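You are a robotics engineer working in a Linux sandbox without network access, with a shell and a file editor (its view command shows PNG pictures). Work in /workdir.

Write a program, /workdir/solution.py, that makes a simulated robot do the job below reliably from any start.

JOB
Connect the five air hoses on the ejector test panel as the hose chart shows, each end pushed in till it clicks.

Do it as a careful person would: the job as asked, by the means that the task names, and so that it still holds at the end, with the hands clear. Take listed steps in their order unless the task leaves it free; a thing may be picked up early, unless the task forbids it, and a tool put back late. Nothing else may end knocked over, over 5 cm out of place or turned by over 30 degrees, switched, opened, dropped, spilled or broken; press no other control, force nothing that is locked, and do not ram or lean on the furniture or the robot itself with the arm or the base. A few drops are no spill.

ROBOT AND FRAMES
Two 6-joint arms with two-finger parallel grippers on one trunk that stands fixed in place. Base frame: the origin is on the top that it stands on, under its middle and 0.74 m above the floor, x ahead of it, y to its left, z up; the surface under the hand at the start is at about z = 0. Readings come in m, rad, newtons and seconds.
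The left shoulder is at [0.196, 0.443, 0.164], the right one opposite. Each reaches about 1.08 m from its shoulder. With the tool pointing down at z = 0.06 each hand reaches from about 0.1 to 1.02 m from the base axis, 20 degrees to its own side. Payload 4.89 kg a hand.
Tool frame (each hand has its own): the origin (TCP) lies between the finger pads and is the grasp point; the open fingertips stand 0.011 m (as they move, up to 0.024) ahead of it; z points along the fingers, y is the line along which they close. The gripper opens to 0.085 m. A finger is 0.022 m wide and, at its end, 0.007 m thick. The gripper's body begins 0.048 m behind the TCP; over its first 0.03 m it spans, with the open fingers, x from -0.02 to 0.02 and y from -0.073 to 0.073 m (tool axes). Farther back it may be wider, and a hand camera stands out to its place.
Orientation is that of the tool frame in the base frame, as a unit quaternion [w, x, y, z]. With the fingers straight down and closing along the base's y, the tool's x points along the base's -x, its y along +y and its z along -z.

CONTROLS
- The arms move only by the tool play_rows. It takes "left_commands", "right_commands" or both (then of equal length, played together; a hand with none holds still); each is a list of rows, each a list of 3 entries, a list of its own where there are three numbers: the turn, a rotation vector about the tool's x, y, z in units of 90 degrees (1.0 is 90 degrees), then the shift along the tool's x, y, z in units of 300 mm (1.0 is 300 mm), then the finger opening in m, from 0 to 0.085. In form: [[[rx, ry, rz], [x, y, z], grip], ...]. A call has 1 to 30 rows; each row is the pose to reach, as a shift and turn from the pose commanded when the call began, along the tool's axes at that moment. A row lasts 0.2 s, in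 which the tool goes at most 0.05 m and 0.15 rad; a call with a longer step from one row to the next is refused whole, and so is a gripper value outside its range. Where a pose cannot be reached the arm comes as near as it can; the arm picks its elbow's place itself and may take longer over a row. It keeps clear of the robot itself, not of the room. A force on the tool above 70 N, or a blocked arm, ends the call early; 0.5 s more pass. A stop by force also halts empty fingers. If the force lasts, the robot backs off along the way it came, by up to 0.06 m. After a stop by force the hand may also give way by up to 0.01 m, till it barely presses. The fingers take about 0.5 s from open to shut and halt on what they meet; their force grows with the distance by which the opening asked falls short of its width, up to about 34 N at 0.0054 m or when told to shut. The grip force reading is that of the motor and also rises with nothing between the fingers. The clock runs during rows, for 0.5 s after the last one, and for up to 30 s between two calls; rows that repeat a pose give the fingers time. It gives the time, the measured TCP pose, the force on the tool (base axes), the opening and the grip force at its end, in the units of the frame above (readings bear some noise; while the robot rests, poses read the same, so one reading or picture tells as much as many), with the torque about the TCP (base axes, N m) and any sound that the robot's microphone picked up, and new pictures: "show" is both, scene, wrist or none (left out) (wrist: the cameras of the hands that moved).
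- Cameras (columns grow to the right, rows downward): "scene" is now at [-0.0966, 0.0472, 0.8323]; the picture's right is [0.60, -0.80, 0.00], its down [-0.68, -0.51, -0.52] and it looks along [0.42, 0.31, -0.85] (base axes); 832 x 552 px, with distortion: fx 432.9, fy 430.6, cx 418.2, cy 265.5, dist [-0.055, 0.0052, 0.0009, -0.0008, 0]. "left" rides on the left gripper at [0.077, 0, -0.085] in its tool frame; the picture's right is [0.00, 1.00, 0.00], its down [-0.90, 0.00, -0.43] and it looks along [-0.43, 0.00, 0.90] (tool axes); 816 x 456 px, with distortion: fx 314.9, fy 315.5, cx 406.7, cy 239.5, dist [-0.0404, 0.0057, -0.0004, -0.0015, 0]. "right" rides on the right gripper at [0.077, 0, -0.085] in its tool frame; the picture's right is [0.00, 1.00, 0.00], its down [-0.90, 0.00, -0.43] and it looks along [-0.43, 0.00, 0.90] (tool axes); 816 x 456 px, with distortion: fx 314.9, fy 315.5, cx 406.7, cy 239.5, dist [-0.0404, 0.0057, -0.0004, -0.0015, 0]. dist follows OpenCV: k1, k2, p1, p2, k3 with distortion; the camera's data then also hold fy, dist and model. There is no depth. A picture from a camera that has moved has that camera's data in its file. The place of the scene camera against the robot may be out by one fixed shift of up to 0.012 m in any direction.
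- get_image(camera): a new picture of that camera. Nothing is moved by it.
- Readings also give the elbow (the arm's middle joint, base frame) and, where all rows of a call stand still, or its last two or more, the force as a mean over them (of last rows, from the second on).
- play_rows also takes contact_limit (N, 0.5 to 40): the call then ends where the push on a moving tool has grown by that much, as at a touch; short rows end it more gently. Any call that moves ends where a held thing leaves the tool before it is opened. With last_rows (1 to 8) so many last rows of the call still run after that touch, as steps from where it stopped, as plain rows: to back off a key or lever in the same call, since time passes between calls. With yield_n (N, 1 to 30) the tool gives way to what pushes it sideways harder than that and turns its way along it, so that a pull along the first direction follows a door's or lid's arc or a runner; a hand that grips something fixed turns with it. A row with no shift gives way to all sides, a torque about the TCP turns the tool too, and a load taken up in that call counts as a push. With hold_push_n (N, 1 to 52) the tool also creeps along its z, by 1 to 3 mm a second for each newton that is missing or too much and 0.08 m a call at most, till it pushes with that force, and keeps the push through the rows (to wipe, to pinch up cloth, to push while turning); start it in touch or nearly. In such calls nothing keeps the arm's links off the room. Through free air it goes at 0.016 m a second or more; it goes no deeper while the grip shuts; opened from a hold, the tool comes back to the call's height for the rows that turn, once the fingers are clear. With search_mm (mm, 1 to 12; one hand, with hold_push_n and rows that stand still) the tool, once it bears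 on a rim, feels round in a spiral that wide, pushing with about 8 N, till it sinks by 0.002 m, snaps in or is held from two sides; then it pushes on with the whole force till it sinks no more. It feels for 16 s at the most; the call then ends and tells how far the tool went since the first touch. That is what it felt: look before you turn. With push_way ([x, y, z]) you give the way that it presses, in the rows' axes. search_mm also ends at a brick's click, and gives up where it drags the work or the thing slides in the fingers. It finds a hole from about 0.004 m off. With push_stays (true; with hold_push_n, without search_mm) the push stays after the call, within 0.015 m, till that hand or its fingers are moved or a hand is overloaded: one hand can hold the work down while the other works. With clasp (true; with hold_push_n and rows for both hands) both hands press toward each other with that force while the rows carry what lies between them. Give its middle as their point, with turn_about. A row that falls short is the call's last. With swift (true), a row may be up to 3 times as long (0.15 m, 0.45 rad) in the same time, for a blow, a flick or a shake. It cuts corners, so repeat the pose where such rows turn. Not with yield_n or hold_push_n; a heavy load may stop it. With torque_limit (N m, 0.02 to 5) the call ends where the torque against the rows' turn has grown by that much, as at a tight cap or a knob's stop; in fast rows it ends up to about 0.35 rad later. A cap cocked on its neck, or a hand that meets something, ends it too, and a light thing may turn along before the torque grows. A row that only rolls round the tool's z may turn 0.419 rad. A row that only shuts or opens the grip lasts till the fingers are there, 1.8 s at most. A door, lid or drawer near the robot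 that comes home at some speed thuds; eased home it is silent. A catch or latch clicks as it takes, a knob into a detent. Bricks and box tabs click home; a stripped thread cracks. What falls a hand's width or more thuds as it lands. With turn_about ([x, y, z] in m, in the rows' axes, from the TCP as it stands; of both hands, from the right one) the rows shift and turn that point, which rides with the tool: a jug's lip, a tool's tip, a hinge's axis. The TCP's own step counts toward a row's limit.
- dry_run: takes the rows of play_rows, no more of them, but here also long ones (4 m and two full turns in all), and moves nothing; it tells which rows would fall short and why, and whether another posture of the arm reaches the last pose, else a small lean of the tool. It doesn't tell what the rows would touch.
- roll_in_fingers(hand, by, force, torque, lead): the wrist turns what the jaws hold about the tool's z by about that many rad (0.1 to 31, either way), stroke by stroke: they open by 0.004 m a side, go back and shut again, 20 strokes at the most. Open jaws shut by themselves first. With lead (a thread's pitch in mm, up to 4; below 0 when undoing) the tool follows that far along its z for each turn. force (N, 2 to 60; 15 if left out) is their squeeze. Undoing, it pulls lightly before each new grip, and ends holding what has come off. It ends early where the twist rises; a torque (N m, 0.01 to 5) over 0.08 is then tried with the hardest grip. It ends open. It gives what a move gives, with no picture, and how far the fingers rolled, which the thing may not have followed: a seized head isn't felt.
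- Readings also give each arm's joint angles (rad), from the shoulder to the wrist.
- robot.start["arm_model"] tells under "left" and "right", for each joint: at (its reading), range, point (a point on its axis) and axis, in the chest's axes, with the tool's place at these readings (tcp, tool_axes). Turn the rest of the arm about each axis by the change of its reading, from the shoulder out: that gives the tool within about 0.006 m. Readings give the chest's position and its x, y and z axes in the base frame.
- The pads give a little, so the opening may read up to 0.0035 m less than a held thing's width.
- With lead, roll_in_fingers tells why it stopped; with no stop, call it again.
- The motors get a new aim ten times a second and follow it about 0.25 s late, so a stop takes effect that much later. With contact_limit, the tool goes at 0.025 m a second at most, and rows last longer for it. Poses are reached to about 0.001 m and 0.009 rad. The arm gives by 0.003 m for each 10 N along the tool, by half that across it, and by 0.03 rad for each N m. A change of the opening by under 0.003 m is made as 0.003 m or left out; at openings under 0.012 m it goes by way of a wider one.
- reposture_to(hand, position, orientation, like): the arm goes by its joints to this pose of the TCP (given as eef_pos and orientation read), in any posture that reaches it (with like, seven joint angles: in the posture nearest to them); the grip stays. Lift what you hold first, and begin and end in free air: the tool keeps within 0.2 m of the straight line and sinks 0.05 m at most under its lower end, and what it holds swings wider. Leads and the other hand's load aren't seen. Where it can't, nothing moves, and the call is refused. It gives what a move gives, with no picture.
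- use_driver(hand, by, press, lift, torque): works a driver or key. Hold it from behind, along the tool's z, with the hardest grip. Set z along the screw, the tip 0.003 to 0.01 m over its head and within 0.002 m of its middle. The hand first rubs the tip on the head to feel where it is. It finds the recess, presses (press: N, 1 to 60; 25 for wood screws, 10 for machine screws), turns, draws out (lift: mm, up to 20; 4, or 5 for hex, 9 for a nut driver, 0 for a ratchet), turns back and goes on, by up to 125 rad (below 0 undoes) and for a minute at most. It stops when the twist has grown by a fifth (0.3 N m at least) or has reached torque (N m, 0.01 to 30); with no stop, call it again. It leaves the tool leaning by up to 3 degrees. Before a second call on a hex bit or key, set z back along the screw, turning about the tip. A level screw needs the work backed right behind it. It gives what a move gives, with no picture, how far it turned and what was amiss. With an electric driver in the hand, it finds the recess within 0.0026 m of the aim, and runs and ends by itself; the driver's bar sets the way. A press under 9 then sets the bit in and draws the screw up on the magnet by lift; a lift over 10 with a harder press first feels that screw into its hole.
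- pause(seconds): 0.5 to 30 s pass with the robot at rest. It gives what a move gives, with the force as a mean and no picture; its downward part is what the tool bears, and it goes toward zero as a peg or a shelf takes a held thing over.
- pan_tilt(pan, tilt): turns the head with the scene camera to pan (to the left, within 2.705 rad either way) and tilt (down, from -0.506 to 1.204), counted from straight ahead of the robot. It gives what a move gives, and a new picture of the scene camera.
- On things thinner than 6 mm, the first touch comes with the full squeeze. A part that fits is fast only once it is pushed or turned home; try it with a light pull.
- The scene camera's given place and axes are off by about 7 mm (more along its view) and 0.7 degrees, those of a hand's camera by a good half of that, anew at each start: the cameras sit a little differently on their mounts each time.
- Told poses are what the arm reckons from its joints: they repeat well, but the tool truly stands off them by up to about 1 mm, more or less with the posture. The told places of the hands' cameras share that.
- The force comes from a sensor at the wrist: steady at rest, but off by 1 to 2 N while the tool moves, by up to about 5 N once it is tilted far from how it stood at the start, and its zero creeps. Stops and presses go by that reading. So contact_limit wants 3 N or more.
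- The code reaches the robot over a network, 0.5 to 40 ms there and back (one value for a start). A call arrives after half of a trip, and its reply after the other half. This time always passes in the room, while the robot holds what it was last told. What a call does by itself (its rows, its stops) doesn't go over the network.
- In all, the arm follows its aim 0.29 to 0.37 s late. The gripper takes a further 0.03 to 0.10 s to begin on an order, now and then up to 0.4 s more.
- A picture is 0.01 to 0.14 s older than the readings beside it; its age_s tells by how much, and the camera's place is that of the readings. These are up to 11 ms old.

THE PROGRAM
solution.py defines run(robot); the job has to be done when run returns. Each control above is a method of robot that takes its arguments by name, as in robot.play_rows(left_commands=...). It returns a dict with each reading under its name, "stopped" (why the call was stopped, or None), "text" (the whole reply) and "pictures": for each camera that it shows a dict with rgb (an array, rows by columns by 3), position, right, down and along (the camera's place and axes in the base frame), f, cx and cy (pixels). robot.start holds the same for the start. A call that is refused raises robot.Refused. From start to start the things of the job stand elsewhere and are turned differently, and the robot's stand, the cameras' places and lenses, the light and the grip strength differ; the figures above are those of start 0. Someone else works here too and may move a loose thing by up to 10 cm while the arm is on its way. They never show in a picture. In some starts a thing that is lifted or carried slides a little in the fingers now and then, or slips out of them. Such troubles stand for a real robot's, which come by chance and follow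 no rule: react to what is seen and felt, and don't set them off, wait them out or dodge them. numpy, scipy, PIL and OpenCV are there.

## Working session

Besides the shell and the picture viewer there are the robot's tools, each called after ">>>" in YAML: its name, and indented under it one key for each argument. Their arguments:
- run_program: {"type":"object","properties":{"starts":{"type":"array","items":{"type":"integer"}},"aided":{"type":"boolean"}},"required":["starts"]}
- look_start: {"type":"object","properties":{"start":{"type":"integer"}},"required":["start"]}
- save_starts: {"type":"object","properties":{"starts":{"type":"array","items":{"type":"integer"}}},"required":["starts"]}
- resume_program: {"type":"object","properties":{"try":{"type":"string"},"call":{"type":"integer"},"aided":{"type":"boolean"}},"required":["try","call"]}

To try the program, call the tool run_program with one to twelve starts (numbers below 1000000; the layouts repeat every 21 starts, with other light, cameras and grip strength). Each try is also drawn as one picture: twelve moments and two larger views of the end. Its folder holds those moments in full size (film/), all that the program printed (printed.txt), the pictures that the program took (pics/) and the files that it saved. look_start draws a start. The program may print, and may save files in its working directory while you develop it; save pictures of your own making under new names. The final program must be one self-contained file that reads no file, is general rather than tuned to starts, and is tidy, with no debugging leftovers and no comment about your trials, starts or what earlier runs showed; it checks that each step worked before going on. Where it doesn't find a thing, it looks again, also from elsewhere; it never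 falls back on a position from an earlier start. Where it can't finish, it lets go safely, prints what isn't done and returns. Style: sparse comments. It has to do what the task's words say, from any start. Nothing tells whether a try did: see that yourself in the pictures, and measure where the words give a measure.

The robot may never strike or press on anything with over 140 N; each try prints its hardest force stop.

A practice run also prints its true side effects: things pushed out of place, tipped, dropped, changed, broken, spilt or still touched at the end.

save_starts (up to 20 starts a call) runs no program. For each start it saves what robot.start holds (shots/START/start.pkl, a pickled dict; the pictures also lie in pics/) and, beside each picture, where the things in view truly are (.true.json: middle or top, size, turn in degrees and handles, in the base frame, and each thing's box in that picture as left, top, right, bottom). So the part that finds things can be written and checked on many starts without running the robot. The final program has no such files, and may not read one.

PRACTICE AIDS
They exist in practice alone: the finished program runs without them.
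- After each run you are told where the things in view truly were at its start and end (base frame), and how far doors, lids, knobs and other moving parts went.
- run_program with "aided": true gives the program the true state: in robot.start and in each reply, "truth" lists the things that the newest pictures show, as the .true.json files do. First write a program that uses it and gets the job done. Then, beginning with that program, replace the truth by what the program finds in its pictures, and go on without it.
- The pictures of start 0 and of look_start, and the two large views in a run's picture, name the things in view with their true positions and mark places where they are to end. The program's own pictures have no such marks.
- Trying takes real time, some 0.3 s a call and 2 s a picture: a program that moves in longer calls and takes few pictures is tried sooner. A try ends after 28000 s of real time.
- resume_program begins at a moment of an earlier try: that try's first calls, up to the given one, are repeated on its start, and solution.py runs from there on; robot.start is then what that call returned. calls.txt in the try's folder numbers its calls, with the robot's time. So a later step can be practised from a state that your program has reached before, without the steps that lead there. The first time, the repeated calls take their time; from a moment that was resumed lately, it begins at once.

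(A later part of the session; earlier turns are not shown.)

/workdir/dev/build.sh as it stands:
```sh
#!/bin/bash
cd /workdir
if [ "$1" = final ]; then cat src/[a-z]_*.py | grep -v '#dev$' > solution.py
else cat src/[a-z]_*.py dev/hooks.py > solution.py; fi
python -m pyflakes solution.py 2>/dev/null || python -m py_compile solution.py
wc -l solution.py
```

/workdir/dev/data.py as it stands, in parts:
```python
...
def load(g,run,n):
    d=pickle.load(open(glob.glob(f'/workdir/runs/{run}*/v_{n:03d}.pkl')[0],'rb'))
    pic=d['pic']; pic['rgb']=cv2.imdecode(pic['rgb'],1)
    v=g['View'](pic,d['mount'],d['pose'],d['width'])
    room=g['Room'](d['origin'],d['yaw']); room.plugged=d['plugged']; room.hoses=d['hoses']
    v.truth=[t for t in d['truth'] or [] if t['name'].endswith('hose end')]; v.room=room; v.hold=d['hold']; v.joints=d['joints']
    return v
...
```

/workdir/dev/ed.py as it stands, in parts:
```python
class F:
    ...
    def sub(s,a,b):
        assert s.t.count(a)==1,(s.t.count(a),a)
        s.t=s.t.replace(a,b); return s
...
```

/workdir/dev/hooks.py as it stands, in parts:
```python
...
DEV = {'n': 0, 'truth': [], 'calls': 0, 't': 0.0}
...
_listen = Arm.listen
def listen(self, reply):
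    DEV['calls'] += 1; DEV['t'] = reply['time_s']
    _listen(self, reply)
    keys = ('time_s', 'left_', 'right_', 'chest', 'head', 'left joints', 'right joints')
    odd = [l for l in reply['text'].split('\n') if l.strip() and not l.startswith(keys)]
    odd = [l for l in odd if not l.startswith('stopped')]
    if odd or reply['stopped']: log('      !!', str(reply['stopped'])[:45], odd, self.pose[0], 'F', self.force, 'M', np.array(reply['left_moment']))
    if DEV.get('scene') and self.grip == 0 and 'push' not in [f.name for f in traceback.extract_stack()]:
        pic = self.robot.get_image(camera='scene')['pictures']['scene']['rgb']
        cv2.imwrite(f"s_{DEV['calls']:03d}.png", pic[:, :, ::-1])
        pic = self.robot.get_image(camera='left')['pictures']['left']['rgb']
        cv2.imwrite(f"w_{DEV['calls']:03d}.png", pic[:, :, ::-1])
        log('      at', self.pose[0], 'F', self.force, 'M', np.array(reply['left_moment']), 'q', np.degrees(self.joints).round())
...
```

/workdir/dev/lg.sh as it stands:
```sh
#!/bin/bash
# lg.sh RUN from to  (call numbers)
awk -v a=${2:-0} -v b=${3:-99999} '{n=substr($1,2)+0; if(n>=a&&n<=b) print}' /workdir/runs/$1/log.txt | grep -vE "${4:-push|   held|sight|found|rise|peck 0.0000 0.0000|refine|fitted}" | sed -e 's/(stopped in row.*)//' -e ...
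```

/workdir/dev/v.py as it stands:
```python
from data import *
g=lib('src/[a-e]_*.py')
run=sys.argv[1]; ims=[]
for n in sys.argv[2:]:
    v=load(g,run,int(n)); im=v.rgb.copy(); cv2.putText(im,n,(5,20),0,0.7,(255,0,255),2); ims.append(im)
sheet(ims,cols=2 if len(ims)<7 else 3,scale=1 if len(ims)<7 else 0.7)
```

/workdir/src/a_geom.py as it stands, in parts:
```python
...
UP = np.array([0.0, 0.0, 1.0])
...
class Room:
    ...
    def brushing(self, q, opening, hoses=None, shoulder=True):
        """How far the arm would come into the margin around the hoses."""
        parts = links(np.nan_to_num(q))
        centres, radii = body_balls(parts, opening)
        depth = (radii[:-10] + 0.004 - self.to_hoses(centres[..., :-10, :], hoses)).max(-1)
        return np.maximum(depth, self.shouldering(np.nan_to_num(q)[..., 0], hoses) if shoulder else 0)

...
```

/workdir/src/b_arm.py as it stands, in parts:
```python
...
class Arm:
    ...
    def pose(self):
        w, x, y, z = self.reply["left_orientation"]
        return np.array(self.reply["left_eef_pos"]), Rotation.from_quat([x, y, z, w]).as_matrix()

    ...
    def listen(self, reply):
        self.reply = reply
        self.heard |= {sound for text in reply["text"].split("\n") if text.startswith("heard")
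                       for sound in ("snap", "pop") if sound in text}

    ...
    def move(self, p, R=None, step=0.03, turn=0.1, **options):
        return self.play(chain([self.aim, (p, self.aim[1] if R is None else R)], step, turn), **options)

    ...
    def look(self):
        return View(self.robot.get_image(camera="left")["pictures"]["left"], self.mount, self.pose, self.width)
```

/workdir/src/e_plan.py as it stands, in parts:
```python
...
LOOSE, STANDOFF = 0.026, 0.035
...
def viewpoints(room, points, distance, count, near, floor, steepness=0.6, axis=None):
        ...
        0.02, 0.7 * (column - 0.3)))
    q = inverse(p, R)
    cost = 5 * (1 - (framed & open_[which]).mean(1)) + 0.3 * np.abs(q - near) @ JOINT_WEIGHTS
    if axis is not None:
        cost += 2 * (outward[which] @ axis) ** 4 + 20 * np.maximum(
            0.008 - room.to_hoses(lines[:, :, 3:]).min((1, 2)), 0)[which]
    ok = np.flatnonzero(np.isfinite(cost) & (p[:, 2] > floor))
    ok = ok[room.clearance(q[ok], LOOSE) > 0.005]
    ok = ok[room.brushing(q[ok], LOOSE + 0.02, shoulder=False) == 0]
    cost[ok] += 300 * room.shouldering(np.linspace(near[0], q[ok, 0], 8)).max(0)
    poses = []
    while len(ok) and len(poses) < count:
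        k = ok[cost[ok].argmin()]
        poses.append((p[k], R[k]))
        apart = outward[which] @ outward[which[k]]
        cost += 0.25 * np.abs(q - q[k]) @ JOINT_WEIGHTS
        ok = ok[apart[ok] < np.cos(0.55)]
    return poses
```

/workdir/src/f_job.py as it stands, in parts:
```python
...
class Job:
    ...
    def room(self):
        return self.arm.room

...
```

>>> resume_program:
  try: "031_start125"
  call: 34
  aided: true

```text
start 125: the program ran to its end; ended at 143 s after 31 calls; force stops 0; side effects: hose yellow one b end1 is still touched; picture: runs/035_start125/film.png
truly, at the start (base frame, m): black hose middle [0.4, 0.782, 0.004]; black hose end middle [0.267, 0.799, 0.007], turned -96.0 degrees; black hose end middle [0.534, 0.771, 0.007], turned -96.0 degrees; blue hose middle [0.26, 0.657, 0.007]; blue hose end middle [0.39, 0.621, 0.012], turned -107.0 degrees; yellow hose middle [0.361, 0.713, 0.004]; yellow hose end middle [0.23, 0.744, 0.006], turned -100.0 degrees; yellow hose end middle [0.491, 0.68, 0.006], turned -107.0 degrees; blue hose middle [0.361, 0.138, 0.004]; blue hose end middle [0.229, 0.162, 0.006], turned -99.0 degrees; blue hose end middle [0.494, 0.12, 0.006], turned -99.0 degrees; yellow hose middle [0.306, 0.231, 0.004]; yellow hose end middle [0.438, 0.254, 0.007], turned -81.0 degrees; hose chart middle [0.597, 0.435, 0.133], turned -90.0 degrees; yellow cloth middle [0.294, -0.137, 0.021], its own corners [[0.333, -0.096, 0.055], [0.243, -0.061, 0.03], [0.244, -0.195, 0.005], [0.333, -0.23, 0.014]], 29% lying open; laundry tray middle [0.226, -0.205, 0.015], turned -90.0 degrees
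truly, at the end (base frame, m): black hose middle [0.4, 0.782, 0.004]; black hose end middle [0.267, 0.799, 0.007], turned -96.0 degrees; black hose end middle [0.534, 0.771, 0.007], turned -96.0 degrees; blue hose middle [0.26, 0.657, 0.007]; blue hose end middle [0.131, 0.692, 0.006], turned -104.0 degrees; blue hose end middle [0.39, 0.621, 0.012], turned -107.0 degrees; yellow hose middle [0.413, 0.45, 0.372]; yellow hose end middle [0.41, 0.535, 0.283], turned -162.0 degrees; yellow hose end middle [0.419, 0.372, 0.348], turned 170.0 degrees; blue hose middle [0.361, 0.138, 0.004]; blue hose end middle [0.229, 0.162, 0.006], turned -99.0 degrees; blue hose end middle [0.494, 0.12, 0.006], turned -99.0 degrees; yellow hose middle [0.306, 0.231, 0.004]; yellow hose end middle [0.173, 0.213, 0.007], turned -81.0 degrees; yellow hose end middle [0.438, 0.254, 0.007], turned -81.0 degrees; hose chart middle [0.597, 0.435, 0.133], turned -90.0 degrees
start ['true flop 16 reach 0.172 dz -0.038'] [ 11. -21. 113.  98. 125.  78.]
1 0.5 reached 0.48 ['true flop 34 reach 0.172 dz -0.047'] [ 11. -22. 113.  98. 125.  78.]
1 1.0 reached 0.96 ['true flop 35 reach 0.171 dz -0.051'] [ 10. -21. 112.  98. 124.  79.]
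1 1.5 reached 1.04 ['true flop 32 reach 0.166 dz -0.059'] [ 11. -22. 113.  98. 124.  78.]
-1 0.5 reached 0.48 ['true flop 27 reach 0.165 dz -0.061'] [ 10. -22. 113.  98. 124.  78.]
-1 1.0 reached 0.96 ['true flop 25 reach 0.164 dz -0.063'] [ 11. -22. 112.  98. 124.  78.]
-1 1.5 reached 1.44 ['true flop 25 reach 0.164 dz -0.063'] [ 10. -21. 112.  98. 125.  78.]
1 1.5 reached 1.04 ['true flop 23 reach 0.164 dz -0.064'] [ 11. -22. 113.  98. 125.  78.]
```

```bash
cd /workdir; for r in 031_start120 026_start15 026_start20; do echo == $r; grep -E "STEP|  flop|plan second|replug|SETBACK|seat|carry" runs/$r/log.txt | awk '/carry/{ if($NF>m) m=$NF; next} {if(m){print "     maxF",m; m=0}; print}' | cut -c1-150 | awk '/plan second/{if(l){l=0;next}; l=1} /STEP/{l=0} {print}'; done
```

```text
== 031_start120
[13 24s p6] STEP (yellow, (1B, LEFT BACK)) None 0
[38 90s p15]   flop 60.0000 now None None best (LEFT BACK, 32) 1.2217
[44 102s p17]   flop 64.0000 now (LEFT BACK, 32) 1.2255 best (LEFT BACK, 32) 1.2255
[48 108s p19]   seat LEFT BACK way 140.0000 mouth-port [-0.2574  0.1994 -0.2328]
[65 132s p19] STEP (yellow, (1B, LEFT BACK)) LEFT BACK 0
[71 146s p22]   plan second 1.3657 out 22.7048 0.1751
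     maxF 1.5311
[94 193s p28]   seat 1B way -60.0000 mouth-port [ 0.2005 -0.2627 -0.2221]
[118 224s p31] STEP (blue, (1A, LEFT OUT)) None 0
[142 288s p40]   flop 70.0000 now None None best (LEFT OUT, 21) 8.7755
[149 309s p42]   flop 48.0000 now (LEFT OUT, 21) 10.7985 best (LEFT OUT, 12) 10.0015
[149 309s p42] SETBACK held by this end, the blue hose would fall out of reach
[182 382s p42] STEP (blue, (1A, LEFT OUT)) None 1
[207 451s p49] STEP (blue, (1A, LEFT OUT)) None 1
[240 532s p61]   flop -54.0000 now None None best (1A, 10) 0.8549
[246 543s p63]   flop -54.0000 now (1A, 10) 0.8549 best (1A, 10) 0.8549
[250 549s p65]   seat 1A way -80.0000 mouth-port [-0.0301 -0.1339 -0.4461]
[269 576s p65] STEP (blue, (1A, LEFT OUT)) 1A 0
[275 586s p68]   plan second None out 34.2463 0.1408
[275 586s p68] SETBACK the free end of the hose in 1A cannot be brought to LEFT OUT
[276 588s p68] STEP (blue, (1A, LEFT OUT)) 1A 2
[276 588s p68]   replug out 31.6320 way -75.0000 outlook 1.9359
[295 632s p74]   flop -58.0000 now None None best (1A, 14) 1.5816
[301 645s p76]   flop -58.0000 now (1A, 14) 1.5816 best (1A, 14) 1.5816
[305 651s p78]   seat 1A way -40.0000 mouth-port [ 0.051  -0.0449 -0.383 ]
[323 676s p78] STEP (blue, (1A, LEFT OUT)) 1A 0
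[330 688s p81]   plan second 0.3330 out 69.1062 0.1486
     maxF 1.1605
[349 719s p87]   seat LEFT OUT way 40.0000 mouth-port [ 0.1963  0.1424 -0.5378]
[374 754s p90] STEP (black, (P, AIR)) None 0
[411 839s p104]   flop -8.0000 now None None best (AIR, 29) 2.7108
[418 858s p106]   flop 0.0000 now (AIR, 29) 2.3409 best (AIR, 29) 2.3409
[422 864s p108]   seat AIR way 110.0000 mouth-port [-0.221   0.5381 -0.6414]
[440 889s p108] STEP (black, (P, AIR)) AIR 0
[446 899s p111]   plan second 0.4931 out -58.9586 0.1697
     maxF 0.7634
[465 930s p117]   seat P way -100.0000 mouth-port [-0.0962 -0.5984 -0.3784]
[489 963s p120] STEP (yellow, (2B, RIGHT BACK)) None 0
[515 1025s p129]   flop -64.0000 now None None best (RIGHT BACK, 8) 2.5231
[521 1038s p131]   flop -62.0000 now (RIGHT BACK, 8) 2.6726 best (RIGHT BACK, 8) 2.6726
[525 1044s p133]   seat RIGHT BACK way -100.0000 mouth-port [-0.1315 -0.2678 -0.3198]
[542 1067s p133] STEP (yellow, (2B, RIGHT BACK)) RIGHT BACK 0
[548 1076s p136]   plan second 14.0215 out 26.9290 0.1654
[548 1076s p136] SETBACK the free end of the hose in RIGHT BACK cannot be brought to 2B
[549 1078s p136] STEP (yellow, (2B, RIGHT BACK)) RIGHT BACK 2
[549 1078s p136]   replug out 33.4017 way -75.0000 outlook 3.1068
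[566 1115s p142]   flop -62.0000 now None None best (RIGHT BACK, 6) 3.4750
[572 1128s p144]   flop -60.0000 now (RIGHT BACK, 6) 3.6119 best (RIGHT BACK, 6) 3.6119
[576 1134s p146]   seat RIGHT BACK way -120.0000 mouth-port [-0.3948 -0.036  -0.4734]
[596 1162s p146] STEP (yellow, (2B, RIGHT BACK)) RIGHT BACK 0
[602 1171s p149]   plan second 2.7968 out -1.6347 0.1675
     maxF 1.4663
[622 1207s p155]   seat 2B way 10.0000 mouth-port [ 0.176   0.2346 -0.3815]
[647 1243s p158] STEP (blue, (2A, RIGHT OUT)) None 0
[673 1309s p167]   flop -56.0000 now None None best (RIGHT OUT, 9) 4.3160
[679 1319s p169]   flop -56.0000 now (RIGHT OUT, 9) 4.3160 best (RIGHT OUT, 9) 4.3160
[683 1326s p171]   seat RIGHT OUT way -90.0000 mouth-port [-0.4    -0.2185 -0.4512]
[700 1349s p171] STEP (blue, (2A, RIGHT OUT)) RIGHT OUT 0
[706 1359s p174]   plan second 6.1850 out 33.0092 0.1758
[706 1359s p174] SETBACK the free end of the hose in RIGHT OUT cannot be brought to 2A
[707 1362s p174] STEP (blue, (2A, RIGHT OUT)) RIGHT OUT 2
[707 1362s p174]   replug out 32.3271 way -75.0000 outlook 4.9759
[725 1403s p180]   flop -64.0000 now None None best (RIGHT OUT, 6) 5.0136
[731 1414s p182]   flop -68.0000 now (RIGHT OUT, 6) 4.8237 best (RIGHT OUT, 6) 4.8237
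[735 1421s p184]   seat RIGHT OUT way -120.0000 mouth-port [-0.4026 -0.1951 -0.496 ]
[755 1448s p184] STEP (blue, (2A, RIGHT OUT)) RIGHT OUT 0
[761 1458s p187]   plan second 4.7662 out -6.0175 0.1761
     maxF 1.1970
[782 1496s p193]   seat 2A way -40.0000 mouth-port [ 0.2892 -0.0005 -0.3127]
== 026_start15
[13 24s p6] STEP (yellow, (1B, LEFT BACK)) None 0
[40 93s p15]   flop 76.0000 now None None best (LEFT BACK, 31) 1.1981
[46 105s p17]   flop 78.0000 now (LEFT BACK, 31) 1.1975 best (LEFT BACK, 31) 1.1975
[50 111s p19]   seat LEFT BACK way 130.0000 mouth-port [ 0.326  -1.5157  0.4051]
[69 136s p19] STEP (yellow, (1B, LEFT BACK)) LEFT BACK 0
[75 148s p22]   plan second 1.6023 out 27.0221 0.1756
     maxF 3.5247
[96 189s p28]   seat 1B way -60.0000 mouth-port [-0.1386  0.157   0.3286]
[121 222s p31] STEP (blue, (1A, LEFT OUT)) None 0
[146 285s p40]   flop 16.0000 now None None best (LEFT OUT, 11) 4.3254
[153 306s p42]   flop 0.0000 now (LEFT OUT, 11) 3.4191 best (1A, 10) 3.2523
[157 312s p44]   seat LEFT OUT way -70.0000 mouth-port [-0.0135  0.3158  1.0538]
[177 339s p44] STEP (blue, (1A, LEFT OUT)) LEFT OUT 0
[183 349s p47]   plan second 5.7120 out 114.9093 0.1713
[187 357s p49] SETBACK the free end of the hose in LEFT OUT cannot be brought to 1A
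[189 360s p49] STEP (blue, (1A, LEFT OUT)) LEFT OUT 2
[189 360s p49]   replug out 108.3806 way -45.0000 outlook 0.8397
[207 401s p55]   flop -18.0000 now None None best (1A, 10) 0.8679
[213 411s p57]   flop -18.0000 now (1A, 10) 0.8679 best (1A, 10) 0.8679
[217 418s p59]   seat 1A way -80.0000 mouth-port [0.1611 0.576  0.3361]
[236 444s p59] STEP (blue, (1A, LEFT OUT)) 1A 0
[242 454s p62]   plan second 0.4394 out 83.3028 0.1715
     maxF 1.5556
[259 481s p68]   seat LEFT OUT way 90.0000 mouth-port [ 0.4132 -0.5087  0.7519]
[284 519s p71] STEP (black, (P, AIR)) None 0
[310 583s p80]   flop 30.0000 now None None best (P, 26) 3.1945
[317 603s p82]   flop 28.0000 now (P, 26) 3.5172 best (P, 26) 3.5172
[321 609s p84]   seat P way 80.0000 mouth-port [ 0.2219 -0.8381  0.8885]
[367 668s p84] STEP (black, (P, AIR)) P 0
[373 676s p87]   plan second 2.5234 out -70.5010 0.1741
     maxF 7.9972
[387 705s p91] SETBACK the black hose caught on something
[392 715s p91] STEP (black, (P, AIR)) P 1
[398 725s p94]   plan second 2.8825 out -69.4449 0.1679
     maxF 1.4782
[419 763s p100]   seat AIR way 30.0000 mouth-port [ 0.0583 -1.0706  0.3445]
[462 833s p112] STEP (yellow, (2B, RIGHT BACK)) None 0
[488 896s p121]   flop -72.0000 now None None best (RIGHT BACK, 8) 2.0945
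[494 908s p123]   flop -76.0000 now (RIGHT BACK, 8) 1.9023 best (RIGHT BACK, 8) 1.9023
[498 914s p125]   seat RIGHT BACK way -100.0000 mouth-port [1.0096 0.3703 0.6338]
[515 937s p125] STEP (yellow, (2B, RIGHT BACK)) RIGHT BACK 0
[521 947s p128]   plan second 1.7674 out 18.3633 0.1673
     maxF 3.0116
[541 982s p134]   seat 2B way -20.0000 mouth-port [-0.2437 -0.2848  0.4043]
[566 1015s p137] STEP (blue, (2A, RIGHT OUT)) None 0
[589 1069s p146]   flop -52.0000 now None None best (RIGHT OUT, 8) 2.6169
[595 1079s p148]   flop -46.0000 now (RIGHT OUT, 8) 2.6031 best (RIGHT OUT, 8) 2.6031
[599 1085s p150]   seat RIGHT OUT way -100.0000 mouth-port [0.5697 0.2637 0.5987]
[619 1112s p150] STEP (blue, (2A, RIGHT OUT)) RIGHT OUT 0
[625 1122s p153]   plan second 5.8342 out 34.1754 0.1795
[629 1132s p155] SETBACK the free end of the hose in RIGHT OUT cannot be brought to 2A
[631 1134s p155] STEP (blue, (2A, RIGHT OUT)) RIGHT OUT 2
[631 1134s p155]   replug out 32.9009 way -75.0000 outlook 3.6122
[650 1176s p161]   flop -74.0000 now None None best (RIGHT OUT, 6) 3.2867
[656 1188s p163]   flop -76.0000 now (RIGHT OUT, 6) 3.2485 best (RIGHT OUT, 6) 3.2485
[660 1194s p165]   seat RIGHT OUT way -120.0000 mouth-port [1.0267 0.3307 0.5846]
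[680 1221s p165] STEP (blue, (2A, RIGHT OUT)) RIGHT OUT 0
[686 1231s p168]   plan second 3.9477 out -14.8649 0.1780
     maxF 2.4045
[707 1270s p174]   seat 2A way -30.0000 mouth-port [-0.3808 -0.1972  0.2913]
[739 1319s p181] STEP (blue, (2A, RIGHT OUT)) 2A 0
[745 1329s p184]   plan second None out -121.5414 0.1410
[745 1329s p184] SETBACK the free end of the hose in 2A cannot be brought to RIGHT OUT
[746 1332s p184] STEP (blue, (2A, RIGHT OUT)) 2A 2
[746 1332s p184]   replug out -110.9865 way -45.0000 outlook 7.7096
[765 1373s p190]   flop 66.0000 now None None best (RIGHT OUT, 23) 3.7520
[772 1394s p192]   flop 66.0000 now (RIGHT OUT, 23) 3.7520 best (RIGHT OUT, 23) 3.7520
[776 1401s p194]   seat RIGHT OUT way 50.0000 mouth-port [-0.305  -0.3375  0.3556]
[794 1425s p194] STEP (blue, (2A, RIGHT OUT)) RIGHT OUT 0
[800 1434s p197]   plan second 3.7125 out -48.9107 0.1074
     maxF 3.2088
[823 1479s p203]   seat 2A way -30.0000 mouth-port [-0.6924 -0.0517  0.1678]
== 026_start20
[13 25s p6] STEP (yellow, (1B, LEFT BACK)) None 0
[38 84s p15]   flop 16.0000 now None None best (LEFT BACK, 18) 6.0599
[45 104s p17]   flop 0.0000 now (LEFT BACK, 18) 6.4526 best (1B, 11) 5.2890
[45 104s p17] SETBACK held by this end, the yellow hose would fall out of reach
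[74 179s p17] STEP (yellow, (1B, LEFT BACK)) None 1
[100 245s p26]   flop 8.0000 now None None best (1B, 11) 5.9981
[106 260s p28]   flop -2.0000 now (1B, 11) 5.1938 best (1B, 11) 5.1938
[110 266s p30]   seat 1B way -70.0000 mouth-port [ 0.3095  0.3836 -0.1911]
[128 291s p30] STEP (yellow, (1B, LEFT BACK)) 1B 0
[134 304s p33]   plan second 1.1285 out 109.3753 0.1736
     maxF 4.3602
[153 340s p39]   seat LEFT BACK way 40.0000 mouth-port [-0.0931 -0.293  -0.414 ]
[177 375s p42] STEP (blue, (1A, LEFT OUT)) None 0
[201 438s p50]   flop 60.0000 now None None best (1A, 27) 1.8878
[207 448s p52]   flop 62.0000 now (1A, 27) 1.8551 best (1A, 27) 1.8551
[211 454s p54]   seat 1A way 90.0000 mouth-port [ 0.017  -0.0626 -0.283 ]
[228 478s p54] STEP (blue, (1A, LEFT OUT)) 1A 0
[234 484s p57]   plan second 1.2307 out -32.0469 0.1712
     maxF 4.1555
[255 527s p63]   seat LEFT OUT way 40.0000 mouth-port [ 0.1607 -0.1588 -0.4804]
[280 562s p66] STEP (black, (P, AIR)) None 0
[315 641s p80]   flop 26.0000 now None None best (AIR, 26) 1.2389
[321 652s p82]   flop 26.0000 now (AIR, 26) 1.2389 best (AIR, 26) 1.2389
[325 658s p84]   seat AIR way 80.0000 mouth-port [ 0.1467  0.3514 -0.3174]
[342 682s p84] STEP (black, (P, AIR)) AIR 0
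[348 692s p87]   plan second 0.4190 out -73.4917 0.1654
     maxF 2.7262
[368 729s p93]   seat P way -70.0000 mouth-port [ 0.4038  0.1405 -0.334 ]
[392 765s p96] STEP (yellow, (2B, RIGHT BACK)) None 0
[417 832s p105]   flop -72.0000 now None None best (RIGHT BACK, 7) 1.8527
[423 845s p107]   flop -70.0000 now (RIGHT BACK, 7) 1.8615 best (RIGHT BACK, 7) 1.8615
[427 851s p109]   seat RIGHT BACK way -110.0000 mouth-port [ 0.0766  0.1117 -0.1788]
[445 876s p109] STEP (yellow, (2B, RIGHT BACK)) RIGHT BACK 0
[451 885s p112]   plan second 2.7713 out 0.2228 0.1636
     maxF 1.9719
[471 920s p118]   seat 2B way -20.0000 mouth-port [0.3323 0.213  0.0611]
[496 954s p121] STEP (blue, (2A, RIGHT OUT)) None 0
[522 1012s p130]   flop -74.0000 now None None best (RIGHT OUT, 10) 2.8918
[528 1023s p132]   flop -70.0000 now (RIGHT OUT, 10) 2.8546 best (RIGHT OUT, 10) 2.8546
[532 1030s p134]   seat RIGHT OUT way -80.0000 mouth-port [ 0.0649  0.0841 -0.3171]
[550 1055s p134] STEP (blue, (2A, RIGHT OUT)) RIGHT OUT 0
[556 1066s p137]   plan second 5.5085 out 31.0250 0.1759
[560 1075s p139] SETBACK the free end of the hose in RIGHT OUT cannot be brought to 2A
[562 1079s p139] STEP (blue, (2A, RIGHT OUT)) RIGHT OUT 2
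[562 1079s p139]   replug out 32.6055 way -75.0000 outlook 3.9134
[581 1121s p145]   flop -74.0000 now None None best (RIGHT OUT, 6) 3.5764
[587 1133s p147]   flop -70.0000 now (RIGHT OUT, 6) 3.6831 best (RIGHT OUT, 6) 3.6831
[591 1139s p149]   seat RIGHT OUT way -120.0000 mouth-port [ 0.0487  0.074  -0.2884]
[610 1166s p149] STEP (blue, (2A, RIGHT OUT)) RIGHT OUT 0
[616 1175s p152]   plan second 4.3784 out -12.6969 0.1776
     maxF 3.1814
[637 1215s p158]   seat 2A way -30.0000 mouth-port [ 0.122   0.3374 -0.1014]
[669 1265s p165] STEP (blue, (2A, RIGHT OUT)) 2A 0
[675 1275s p168]   plan second 1.5578 out -125.0606 0.1382
     maxF 1.5064
[694 1307s p174]   seat RIGHT OUT way -80.0000 mouth-port [-0.0674  0.1419 -0.3333]
```

```bash
cd /workdir; python dev/v.py 031_start125 27 29 42 44 88 90
```

```text
(no output)
```

View /workdir/dev/m1.png

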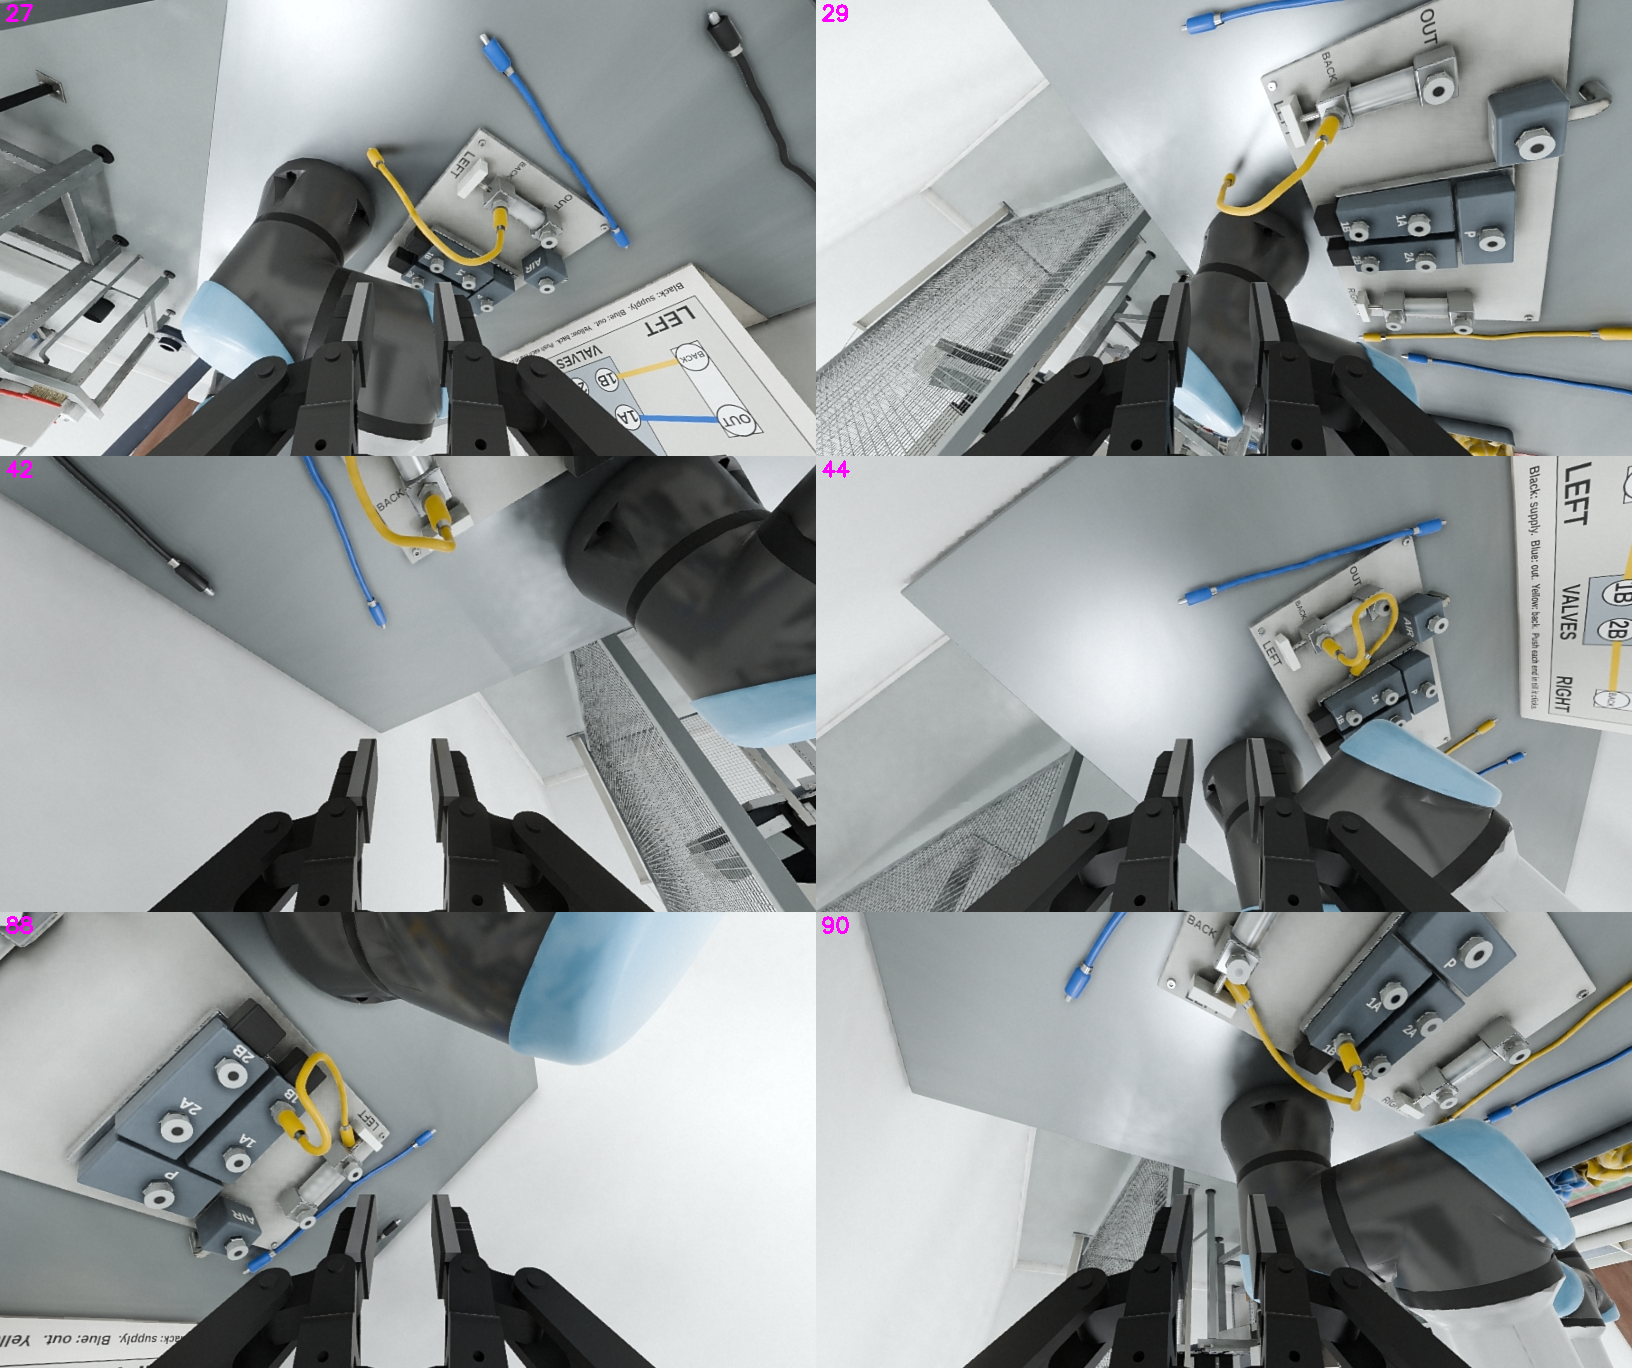

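```bash
cd /workdir; sed -n 118,133p runs/031_start125/calls.txt | cut -c1-150;  dev/lg.sh 031_start125 112 132 xxx; cat > dev/s1.py <<'E'
robot.pan_tilt(pan=1.2, tilt=1.0)
def rep(tag):
    r=robot.pause(seconds=0.5); arm.listen(r); arm.look()
    s=robot.get_image(camera='scene'); cv2.imwrite(f's{tag}.png', s['pictures']['scene']['rgb'][:, :, ::-1])
    print(tag, arm.pose[0], arm.force, np.array(r['left_moment']), np.degrees(arm.joints).round(), [(t['centre'], t.get('tilt')) for t in DEV['truth']+[t for t in s['truth'] if t['name'].endswith('hose end')] if t['name'].startswith('yellow') and t['centre'][1]>0.4])
rep(0)
arm.move(arm.aim[0] + 0.02 * UP, step=0.003, loaded=True); rep(1)
for k in range(2,9):
    arm.move(arm.aim[0] + 0.025 * UP, step=0.01); rep(k)
E
python dev/resume.py 031_start125 35 dev/s1.py
```

```text
118 231.7 s play_rows
119 231.7 s get_image
120 234.4 s play_rows
121 234.4 s get_image
122 235.6 s play_rows
123 237.8 s play_rows
124 239.1 s play_rows
125 240.9 s play_rows
126 240.9 s get_image
127 243.0 s play_rows
128 253.2 s play_rows
129 258.6 s play_rows
130 261.2 s play_rows
131 261.2 s get_image
132 264.0 s play_rows
133 264.1 s get_image
[113 218s p31] STEP (yellow, (1B, LEFT BACK)) LEFT BACK 3
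[113 218s p31]   replug out -172.1839 way -45.0000 outlook 1.5955
[118 232s p33]   refine [0.2254 0.5878 0.0622] [-0.0983 -0.0578 -0.9935] (0.8704, 0.9811) err [-0.6 -0.2 -0.8] yaw -150/-96.0 tilt 6.5/7
[118 232s p33]   grip 0.1916 [0.2337 0.5779 0.0809] lean 0.6100 depth 0.0095 skew 0.0000 roll [ 0.7071 -0.7071  0.    ] back [ 0.7071 -0.7071  0.    ]
[120 234s p34]   standoff [0.2253 0.5878 0.0622] [-0.0876 -0.06   -0.9943] (0.8889, 1.0000, 0.8364) err [-0.7 -0.2 -0.8] yaw -146/-92.0 tilt 6.1/6
[124 241s p34]   closed 0.0133 43.0000 [ 6.43 -1.85  4.09] [0.0017 0.0009 0.0018]
[124 241s p34]   hold ([-0.0006  0.      0.0228], 0.6141)
[125 241s p35]    held err [ 1.  -1.3 -0. ] yaw -146/-72.0 tilt 5.8/10
[126 243s p35]       !! None (heard: pop) [0.2354 0.5797 0.0993] F [ 0.7 -0.9 -2.7] M [ 0.2   0.21 -0.03]
[126 243s p35]    rise 1 25 0.0000
[132 264s p37]    held err [-0.4 -1.7  1. ] yaw 103/-118.0 tilt 0.1/6 (true flop 135 reach 0.061 dz -0.142) belief 1.8500
[132 264s p37]   flop -20.0000 now None None best (LEFT BACK, 16) 5.7089
1847 solution.py
```

>>> resume_program:
  try: "031_start125"
  call: 126
  aided: true

```text
start 125: the program ran to its end; ended at 263 s after 36 calls; force stops 0; side effects: hose yellow one b end1 is still touched; picture: runs/036_start125/film.png
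truly, at the start (base frame, m): black hose middle [0.4, 0.782, 0.004]; black hose end middle [0.267, 0.799, 0.007], turned -96.0 degrees; black hose end middle [0.534, 0.771, 0.007], turned -96.0 degrees; blue hose middle [0.26, 0.657, 0.007]; blue hose end middle [0.39, 0.621, 0.012], turned -107.0 degrees; yellow hose middle [0.361, 0.713, 0.004]; yellow hose end middle [0.23, 0.744, 0.006], turned -100.0 degrees; yellow hose end middle [0.491, 0.68, 0.006], turned -107.0 degrees; blue hose middle [0.361, 0.138, 0.004]; blue hose end middle [0.229, 0.162, 0.006], turned -99.0 degrees; blue hose end middle [0.494, 0.12, 0.006], turned -99.0 degrees; yellow hose middle [0.306, 0.231, 0.004]; yellow hose end middle [0.438, 0.254, 0.007], turned -81.0 degrees; hose chart middle [0.597, 0.435, 0.133], turned -90.0 degrees; yellow cloth middle [0.294, -0.137, 0.021], its own corners [[0.333, -0.096, 0.055], [0.243, -0.061, 0.03], [0.244, -0.195, 0.005], [0.333, -0.23, 0.014]], 29% lying open; laundry tray middle [0.226, -0.205, 0.015], turned -90.0 degrees
truly, at the end (base frame, m): black hose middle [0.4, 0.782, 0.004]; black hose end middle [0.267, 0.799, 0.007], turned -96.0 degrees; black hose end middle [0.534, 0.771, 0.007], turned -96.0 degrees; blue hose middle [0.26, 0.657, 0.007]; blue hose end middle [0.131, 0.692, 0.006], turned -104.0 degrees; blue hose end middle [0.39, 0.621, 0.012], turned -107.0 degrees; yellow hose middle [0.243, 0.575, 0.227]; yellow hose end middle [0.225, 0.527, 0.112], turned -144.0 degrees; yellow hose end middle [0.223, 0.59, 0.255], turned -73.0 degrees; blue hose middle [0.361, 0.138, 0.004]; blue hose end middle [0.229, 0.162, 0.006], turned -99.0 degrees; blue hose end middle [0.494, 0.12, 0.006], turned -99.0 degrees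; yellow hose middle [0.306, 0.231, 0.004]; yellow hose end middle [0.438, 0.254, 0.007], turned -81.0 degrees; yellow cloth middle [0.294, -0.137, 0.021], its own corners [[0.333, -0.096, 0.055], [0.243, -0.061, 0.03], [0.244, -0.195, 0.005], [0.333, -0.23, 0.014]], 29% lying open; hose chart middle [0.597, 0.435, 0.133], turned -90.0 degrees
0 [0.2381 0.5802 0.0819] [ 7.79 -1.63  5.24] [ 0.41 -0.02 -0.15] [-40. -13. 150. 128. 126.  96.] [([0.184, 0.45, 0.048], 88), ([0.226, 0.59, 0.064], 10), ([0.184, 0.45, 0.048], 88), ([0.226, 0.59, 0.064], 10)]
1 [0.2353 0.5799 0.0985] [ 0.12 -0.81 -2.03] [ 0.16  0.11 -0.06] [-41. -17. 149. 122. 126.  96.] [([0.189, 0.451, 0.049], 89), ([0.223, 0.589, 0.079], 8), ([0.189, 0.451, 0.049], 89), ([0.223, 0.589, 0.079], 8)]
2 [0.2355 0.5802 0.1241] [ 0.95 -1.27 -2.45] [ 0.22  0.25 -0.05] [-41. -20. 146. 116. 126.  95.] [([0.189, 0.458, 0.048], 78), ([0.223, 0.59, 0.105], 8), ([0.189, 0.458, 0.048], 78), ([0.223, 0.59, 0.105], 8)]
3 [0.2357 0.5802 0.1489] [ 0.64 -1.37 -2.67] [ 0.25  0.18 -0.08] [-41. -23. 143. 110. 126.  96.] [([0.196, 0.465, 0.05], 68), ([0.223, 0.59, 0.13], 8), ([0.196, 0.465, 0.05], 68), ([0.223, 0.59, 0.13], 8)]
4 [0.2356 0.5799 0.1744] [ 0.26 -0.75 -2.93] [ 0.2   0.16 -0.06] [-41. -26. 140. 105. 126.  96.] [([0.199, 0.479, 0.054], 53), ([0.223, 0.59, 0.155], 8), ([0.199, 0.479, 0.054], 53), ([0.223, 0.59, 0.155], 8)]
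5 [0.2356 0.5801 0.1987] [ 0.96 -1.15 -2.4 ] [ 0.22  0.25 -0.03] [-41. -28. 137. 100. 126.  96.] [([0.223, 0.519, 0.04], 28), ([0.223, 0.59, 0.179], 8), ([0.218, 0.516, 0.043], 30), ([0.223, 0.59, 0.179], 8)]
6 [0.2356 0.5806 0.2244] [ 0.72 -0.8  -2.87] [ 0.2   0.23 -0.02] [-41. -29. 134.  95. 126.  95.] [([0.225, 0.526, 0.063], 25), ([0.223, 0.59, 0.205], 8), ([0.224, 0.525, 0.064], 26), ([0.223, 0.59, 0.205], 8)]
7 [0.2355 0.5804 0.2493] [ 0.94 -0.75 -2.65] [ 0.2   0.21 -0.03] [-41. -30. 131.  91. 126.  95.] [([0.224, 0.526, 0.088], 25), ([0.223, 0.59, 0.23], 8), ([0.224, 0.526, 0.088], 25), ([0.223, 0.59, 0.23], 8)]
8 [0.2351 0.5802 0.274 ] [ 0.43 -1.21 -2.76] [ 0.26  0.16 -0.09] [-41. -31. 127.  87. 126.  95.] [([0.225, 0.527, 0.112], 25), ([0.223, 0.59, 0.255], 8), ([0.225, 0.527, 0.112], 25), ([0.223, 0.59, 0.255], 8)]
```

```bash
cd /workdir; python - <<'E'
import pickle,numpy as np
for n in range(27,36):
    d=pickle.load(open(f'runs/031_start125/v_{n:03d}.pkl','rb'))
    print(n, d['pose'][0].round(3), np.degrees(d['joints']).round(), [(t['name'][7:],t.get('centre')) for t in d['truth'] if t['name'].startswith('yellow h') and t['centre'][1]>0.4])
E
python dev/v.py 031_start125 30 31 32 33 34 35
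```

```text
27 [0.119 0.64  0.264] [-105.  -29.  121.   71.   94. -163.] [('hose', [0.159, 0.575, 0.102]), ('hose end', [0.087, 0.543, 0.016]), ('hose end', [0.224, 0.588, 0.063])]
28 [0.117 0.615 0.27 ] [-113.  -44.  126.   74.   92.  -53.] [('hose', [0.159, 0.575, 0.102]), ('hose end', [0.087, 0.543, 0.016]), ('hose end', [0.224, 0.588, 0.063])]
29 [0.216 0.598 0.248] [ -60.  -22.  121.   76.  111. -171.] [('hose', [0.159, 0.575, 0.102]), ('hose end', [0.087, 0.543, 0.016]), ('hose end', [0.224, 0.588, 0.063])]
30 [0.088 0.591 0.117] [-124.  -19.  139.   81.   93. -146.] [('hose', [0.159, 0.576, 0.102]), ('hose end', [0.087, 0.543, 0.016]), ('hose end', [0.224, 0.588, 0.063])]
31 [0.145 0.588 0.101] [ -81.    1.  132.   82.  108. -149.] [('hose', [0.16, 0.575, 0.102]), ('hose end', [0.087, 0.543, 0.016]), ('hose end', [0.224, 0.588, 0.063])]
32 [0.274 0.563 0.16 ] [-27. -13. 137. 102. 133.  95.] [('hose', [0.216, 0.547, 0.12]), ('hose end', [0.122, 0.494, 0.09]), ('hose end', [0.226, 0.588, 0.063])]
33 [0.257 0.569 0.168] [-40. -14. 131.  91. 120. 150.] [('hose', [0.22, 0.547, 0.119]), ('hose end', [0.128, 0.49, 0.089]), ('hose end', [0.226, 0.588, 0.063])]
34 [0.258 0.552 0.081] [-33. -14. 150. 128. 124. 104.] [('hose', [0.221, 0.542, 0.067]), ('hose end', [0.144, 0.457, 0.079]), ('hose end', [0.226, 0.588, 0.063])]
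35 [0.238 0.58  0.082] [-40. -13. 150. 128. 126.  96.] [('hose', [0.228, 0.556, 0.065]), ('hose end', [0.184, 0.451, 0.048]), ('hose end', [0.226, 0.59, 0.064])]
```

View /workdir/dev/m1.png

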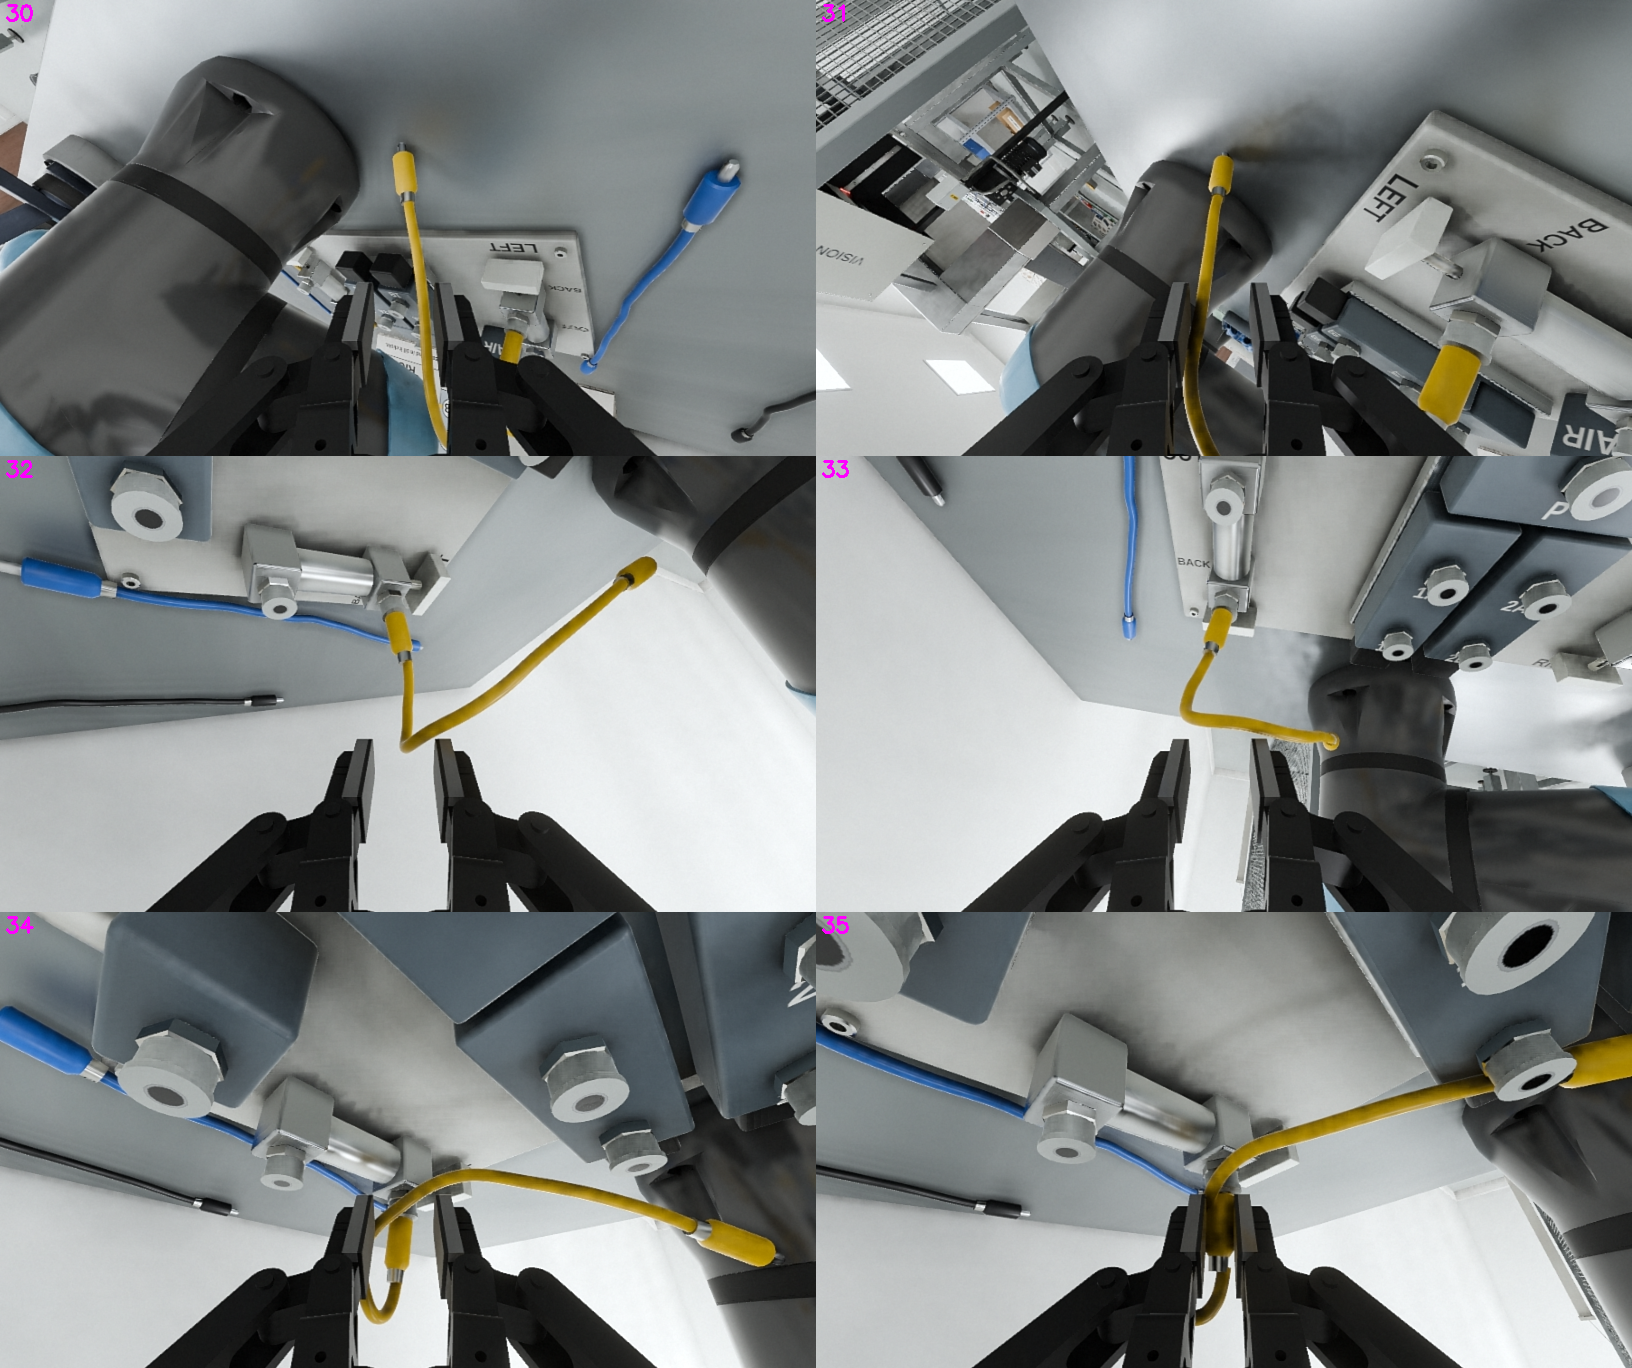

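```bash
cd /workdir/dev; cat ed.py; cat data.py; python - <<'E'
from ed import F
with F('e_plan.py') as f:
    f.sub("""    ok = ok[room.brushing(q[ok], LOOSE + 0.02, shoulder=False) == 0]
""","""    for opening in (0.0, LOOSE, LOOSE + 0.025):
        ok = ok[room.brushing(q[ok], opening, shoulder=False) == 0]
""")
s=open('hooks.py').read()
s=s.replace("""    _listen(self, reply)
""","""    _listen(self, reply)
    with open('force.txt','a') as f: print(DEV['calls'], reply['time_s'], self.grip, self.width, int('left_mean force' in reply), *self.pose[0], *self.pose[1].ravel(), *self.force, *reply['left_moment'], [fr.name for fr in traceback.extract_stack() if fr.name in ('tour','take','follow','push','seat','present','let_go','recover','rise')][-1:] or ['-'], file=f)
""")
open('hooks.py','w').write(s)
E
cd ..; dev/build.sh
```

```text
class F:
    def __init__(s,n): s.p='/workdir/src/'+n; s.t=open(s.p).read()
    def sub(s,a,b):
        assert s.t.count(a)==1,(s.t.count(a),a)
        s.t=s.t.replace(a,b); return s
    def span(s,a,b,new):
        i=s.t.index(a); j=s.t.index(b,i); s.t=s.t[:i]+new+s.t[j:]; return s
    def __enter__(s): return s
    def __exit__(s,e,*a):
        if e is None: open(s.p,'w').write(s.t)
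import pickle, glob, re, numpy as np, sys, os
sys.path.insert(0,'/workdir')
def lib(pattern='src/[a-z]_*.py'):
    g={}
    for f in sorted(glob.glob('/workdir/'+pattern)):
        exec(compile(open(f).read(),f,'exec'),g)
    return g
def survey(g,k,names=('top','c0','c1','c2','c3','r','chart','l')):
    d=glob.glob(f'/workdir/runs/01[012]_start{k}')[0]
    txt=open(d+'/printed.txt').read()
    nums=[float(x) for x in re.findall(r'-?\d+\.?\d*(?:e[-+]\d+)?',[l for l in txt.split('\n') if l.startswith('RESULT')][0])]
    mount=np.array(nums[:6]); room=g['Room'](nums[6:9],nums[9])
    views={}; truth={}
    for n in names:
        pic,pose,w,t=pickle.load(open(f'{d}/v_{n}.pkl','rb'))
        views[n]=g['View'](pic,mount,pose,w)
        for e in t or []:
            if e['name'].endswith('hose end'): truth[tuple(np.round(e['centre'],2))]=e
    return views,room,list(truth.values())
import cv2
def load(g,run,n):
    d=pickle.load(open(glob.glob(f'/workdir/runs/{run}*/v_{n:03d}.pkl')[0],'rb'))
    pic=d['pic']; pic['rgb']=cv2.imdecode(pic['rgb'],1)
    v=g['View'](pic,d['mount'],d['pose'],d['width'])
    room=g['Room'](d['origin'],d['yaw']); room.plugged=d['plugged']; room.hoses=d['hoses']
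    v.truth=[t for t in d['truth'] or [] if t['name'].endswith('hose end')]; v.room=room; v.hold=d['hold']; v.joints=d['joints']
    return v
def sheet(ims,name='m1.png',cols=2,scale=1):
    ims=[cv2.resize(i,None,fx=scale,fy=scale,interpolation=cv2.INTER_AREA if scale<1 else cv2.INTER_CUBIC) for i in ims]
    while len(ims)%cols: ims.append(ims[0]*0)
    cv2.imwrite('/workdir/dev/'+name,np.vstack([np.hstack(ims[i:i+cols]) for i in range(0,len(ims),cols)])[:,:,::-1])
1849 solution.py
```

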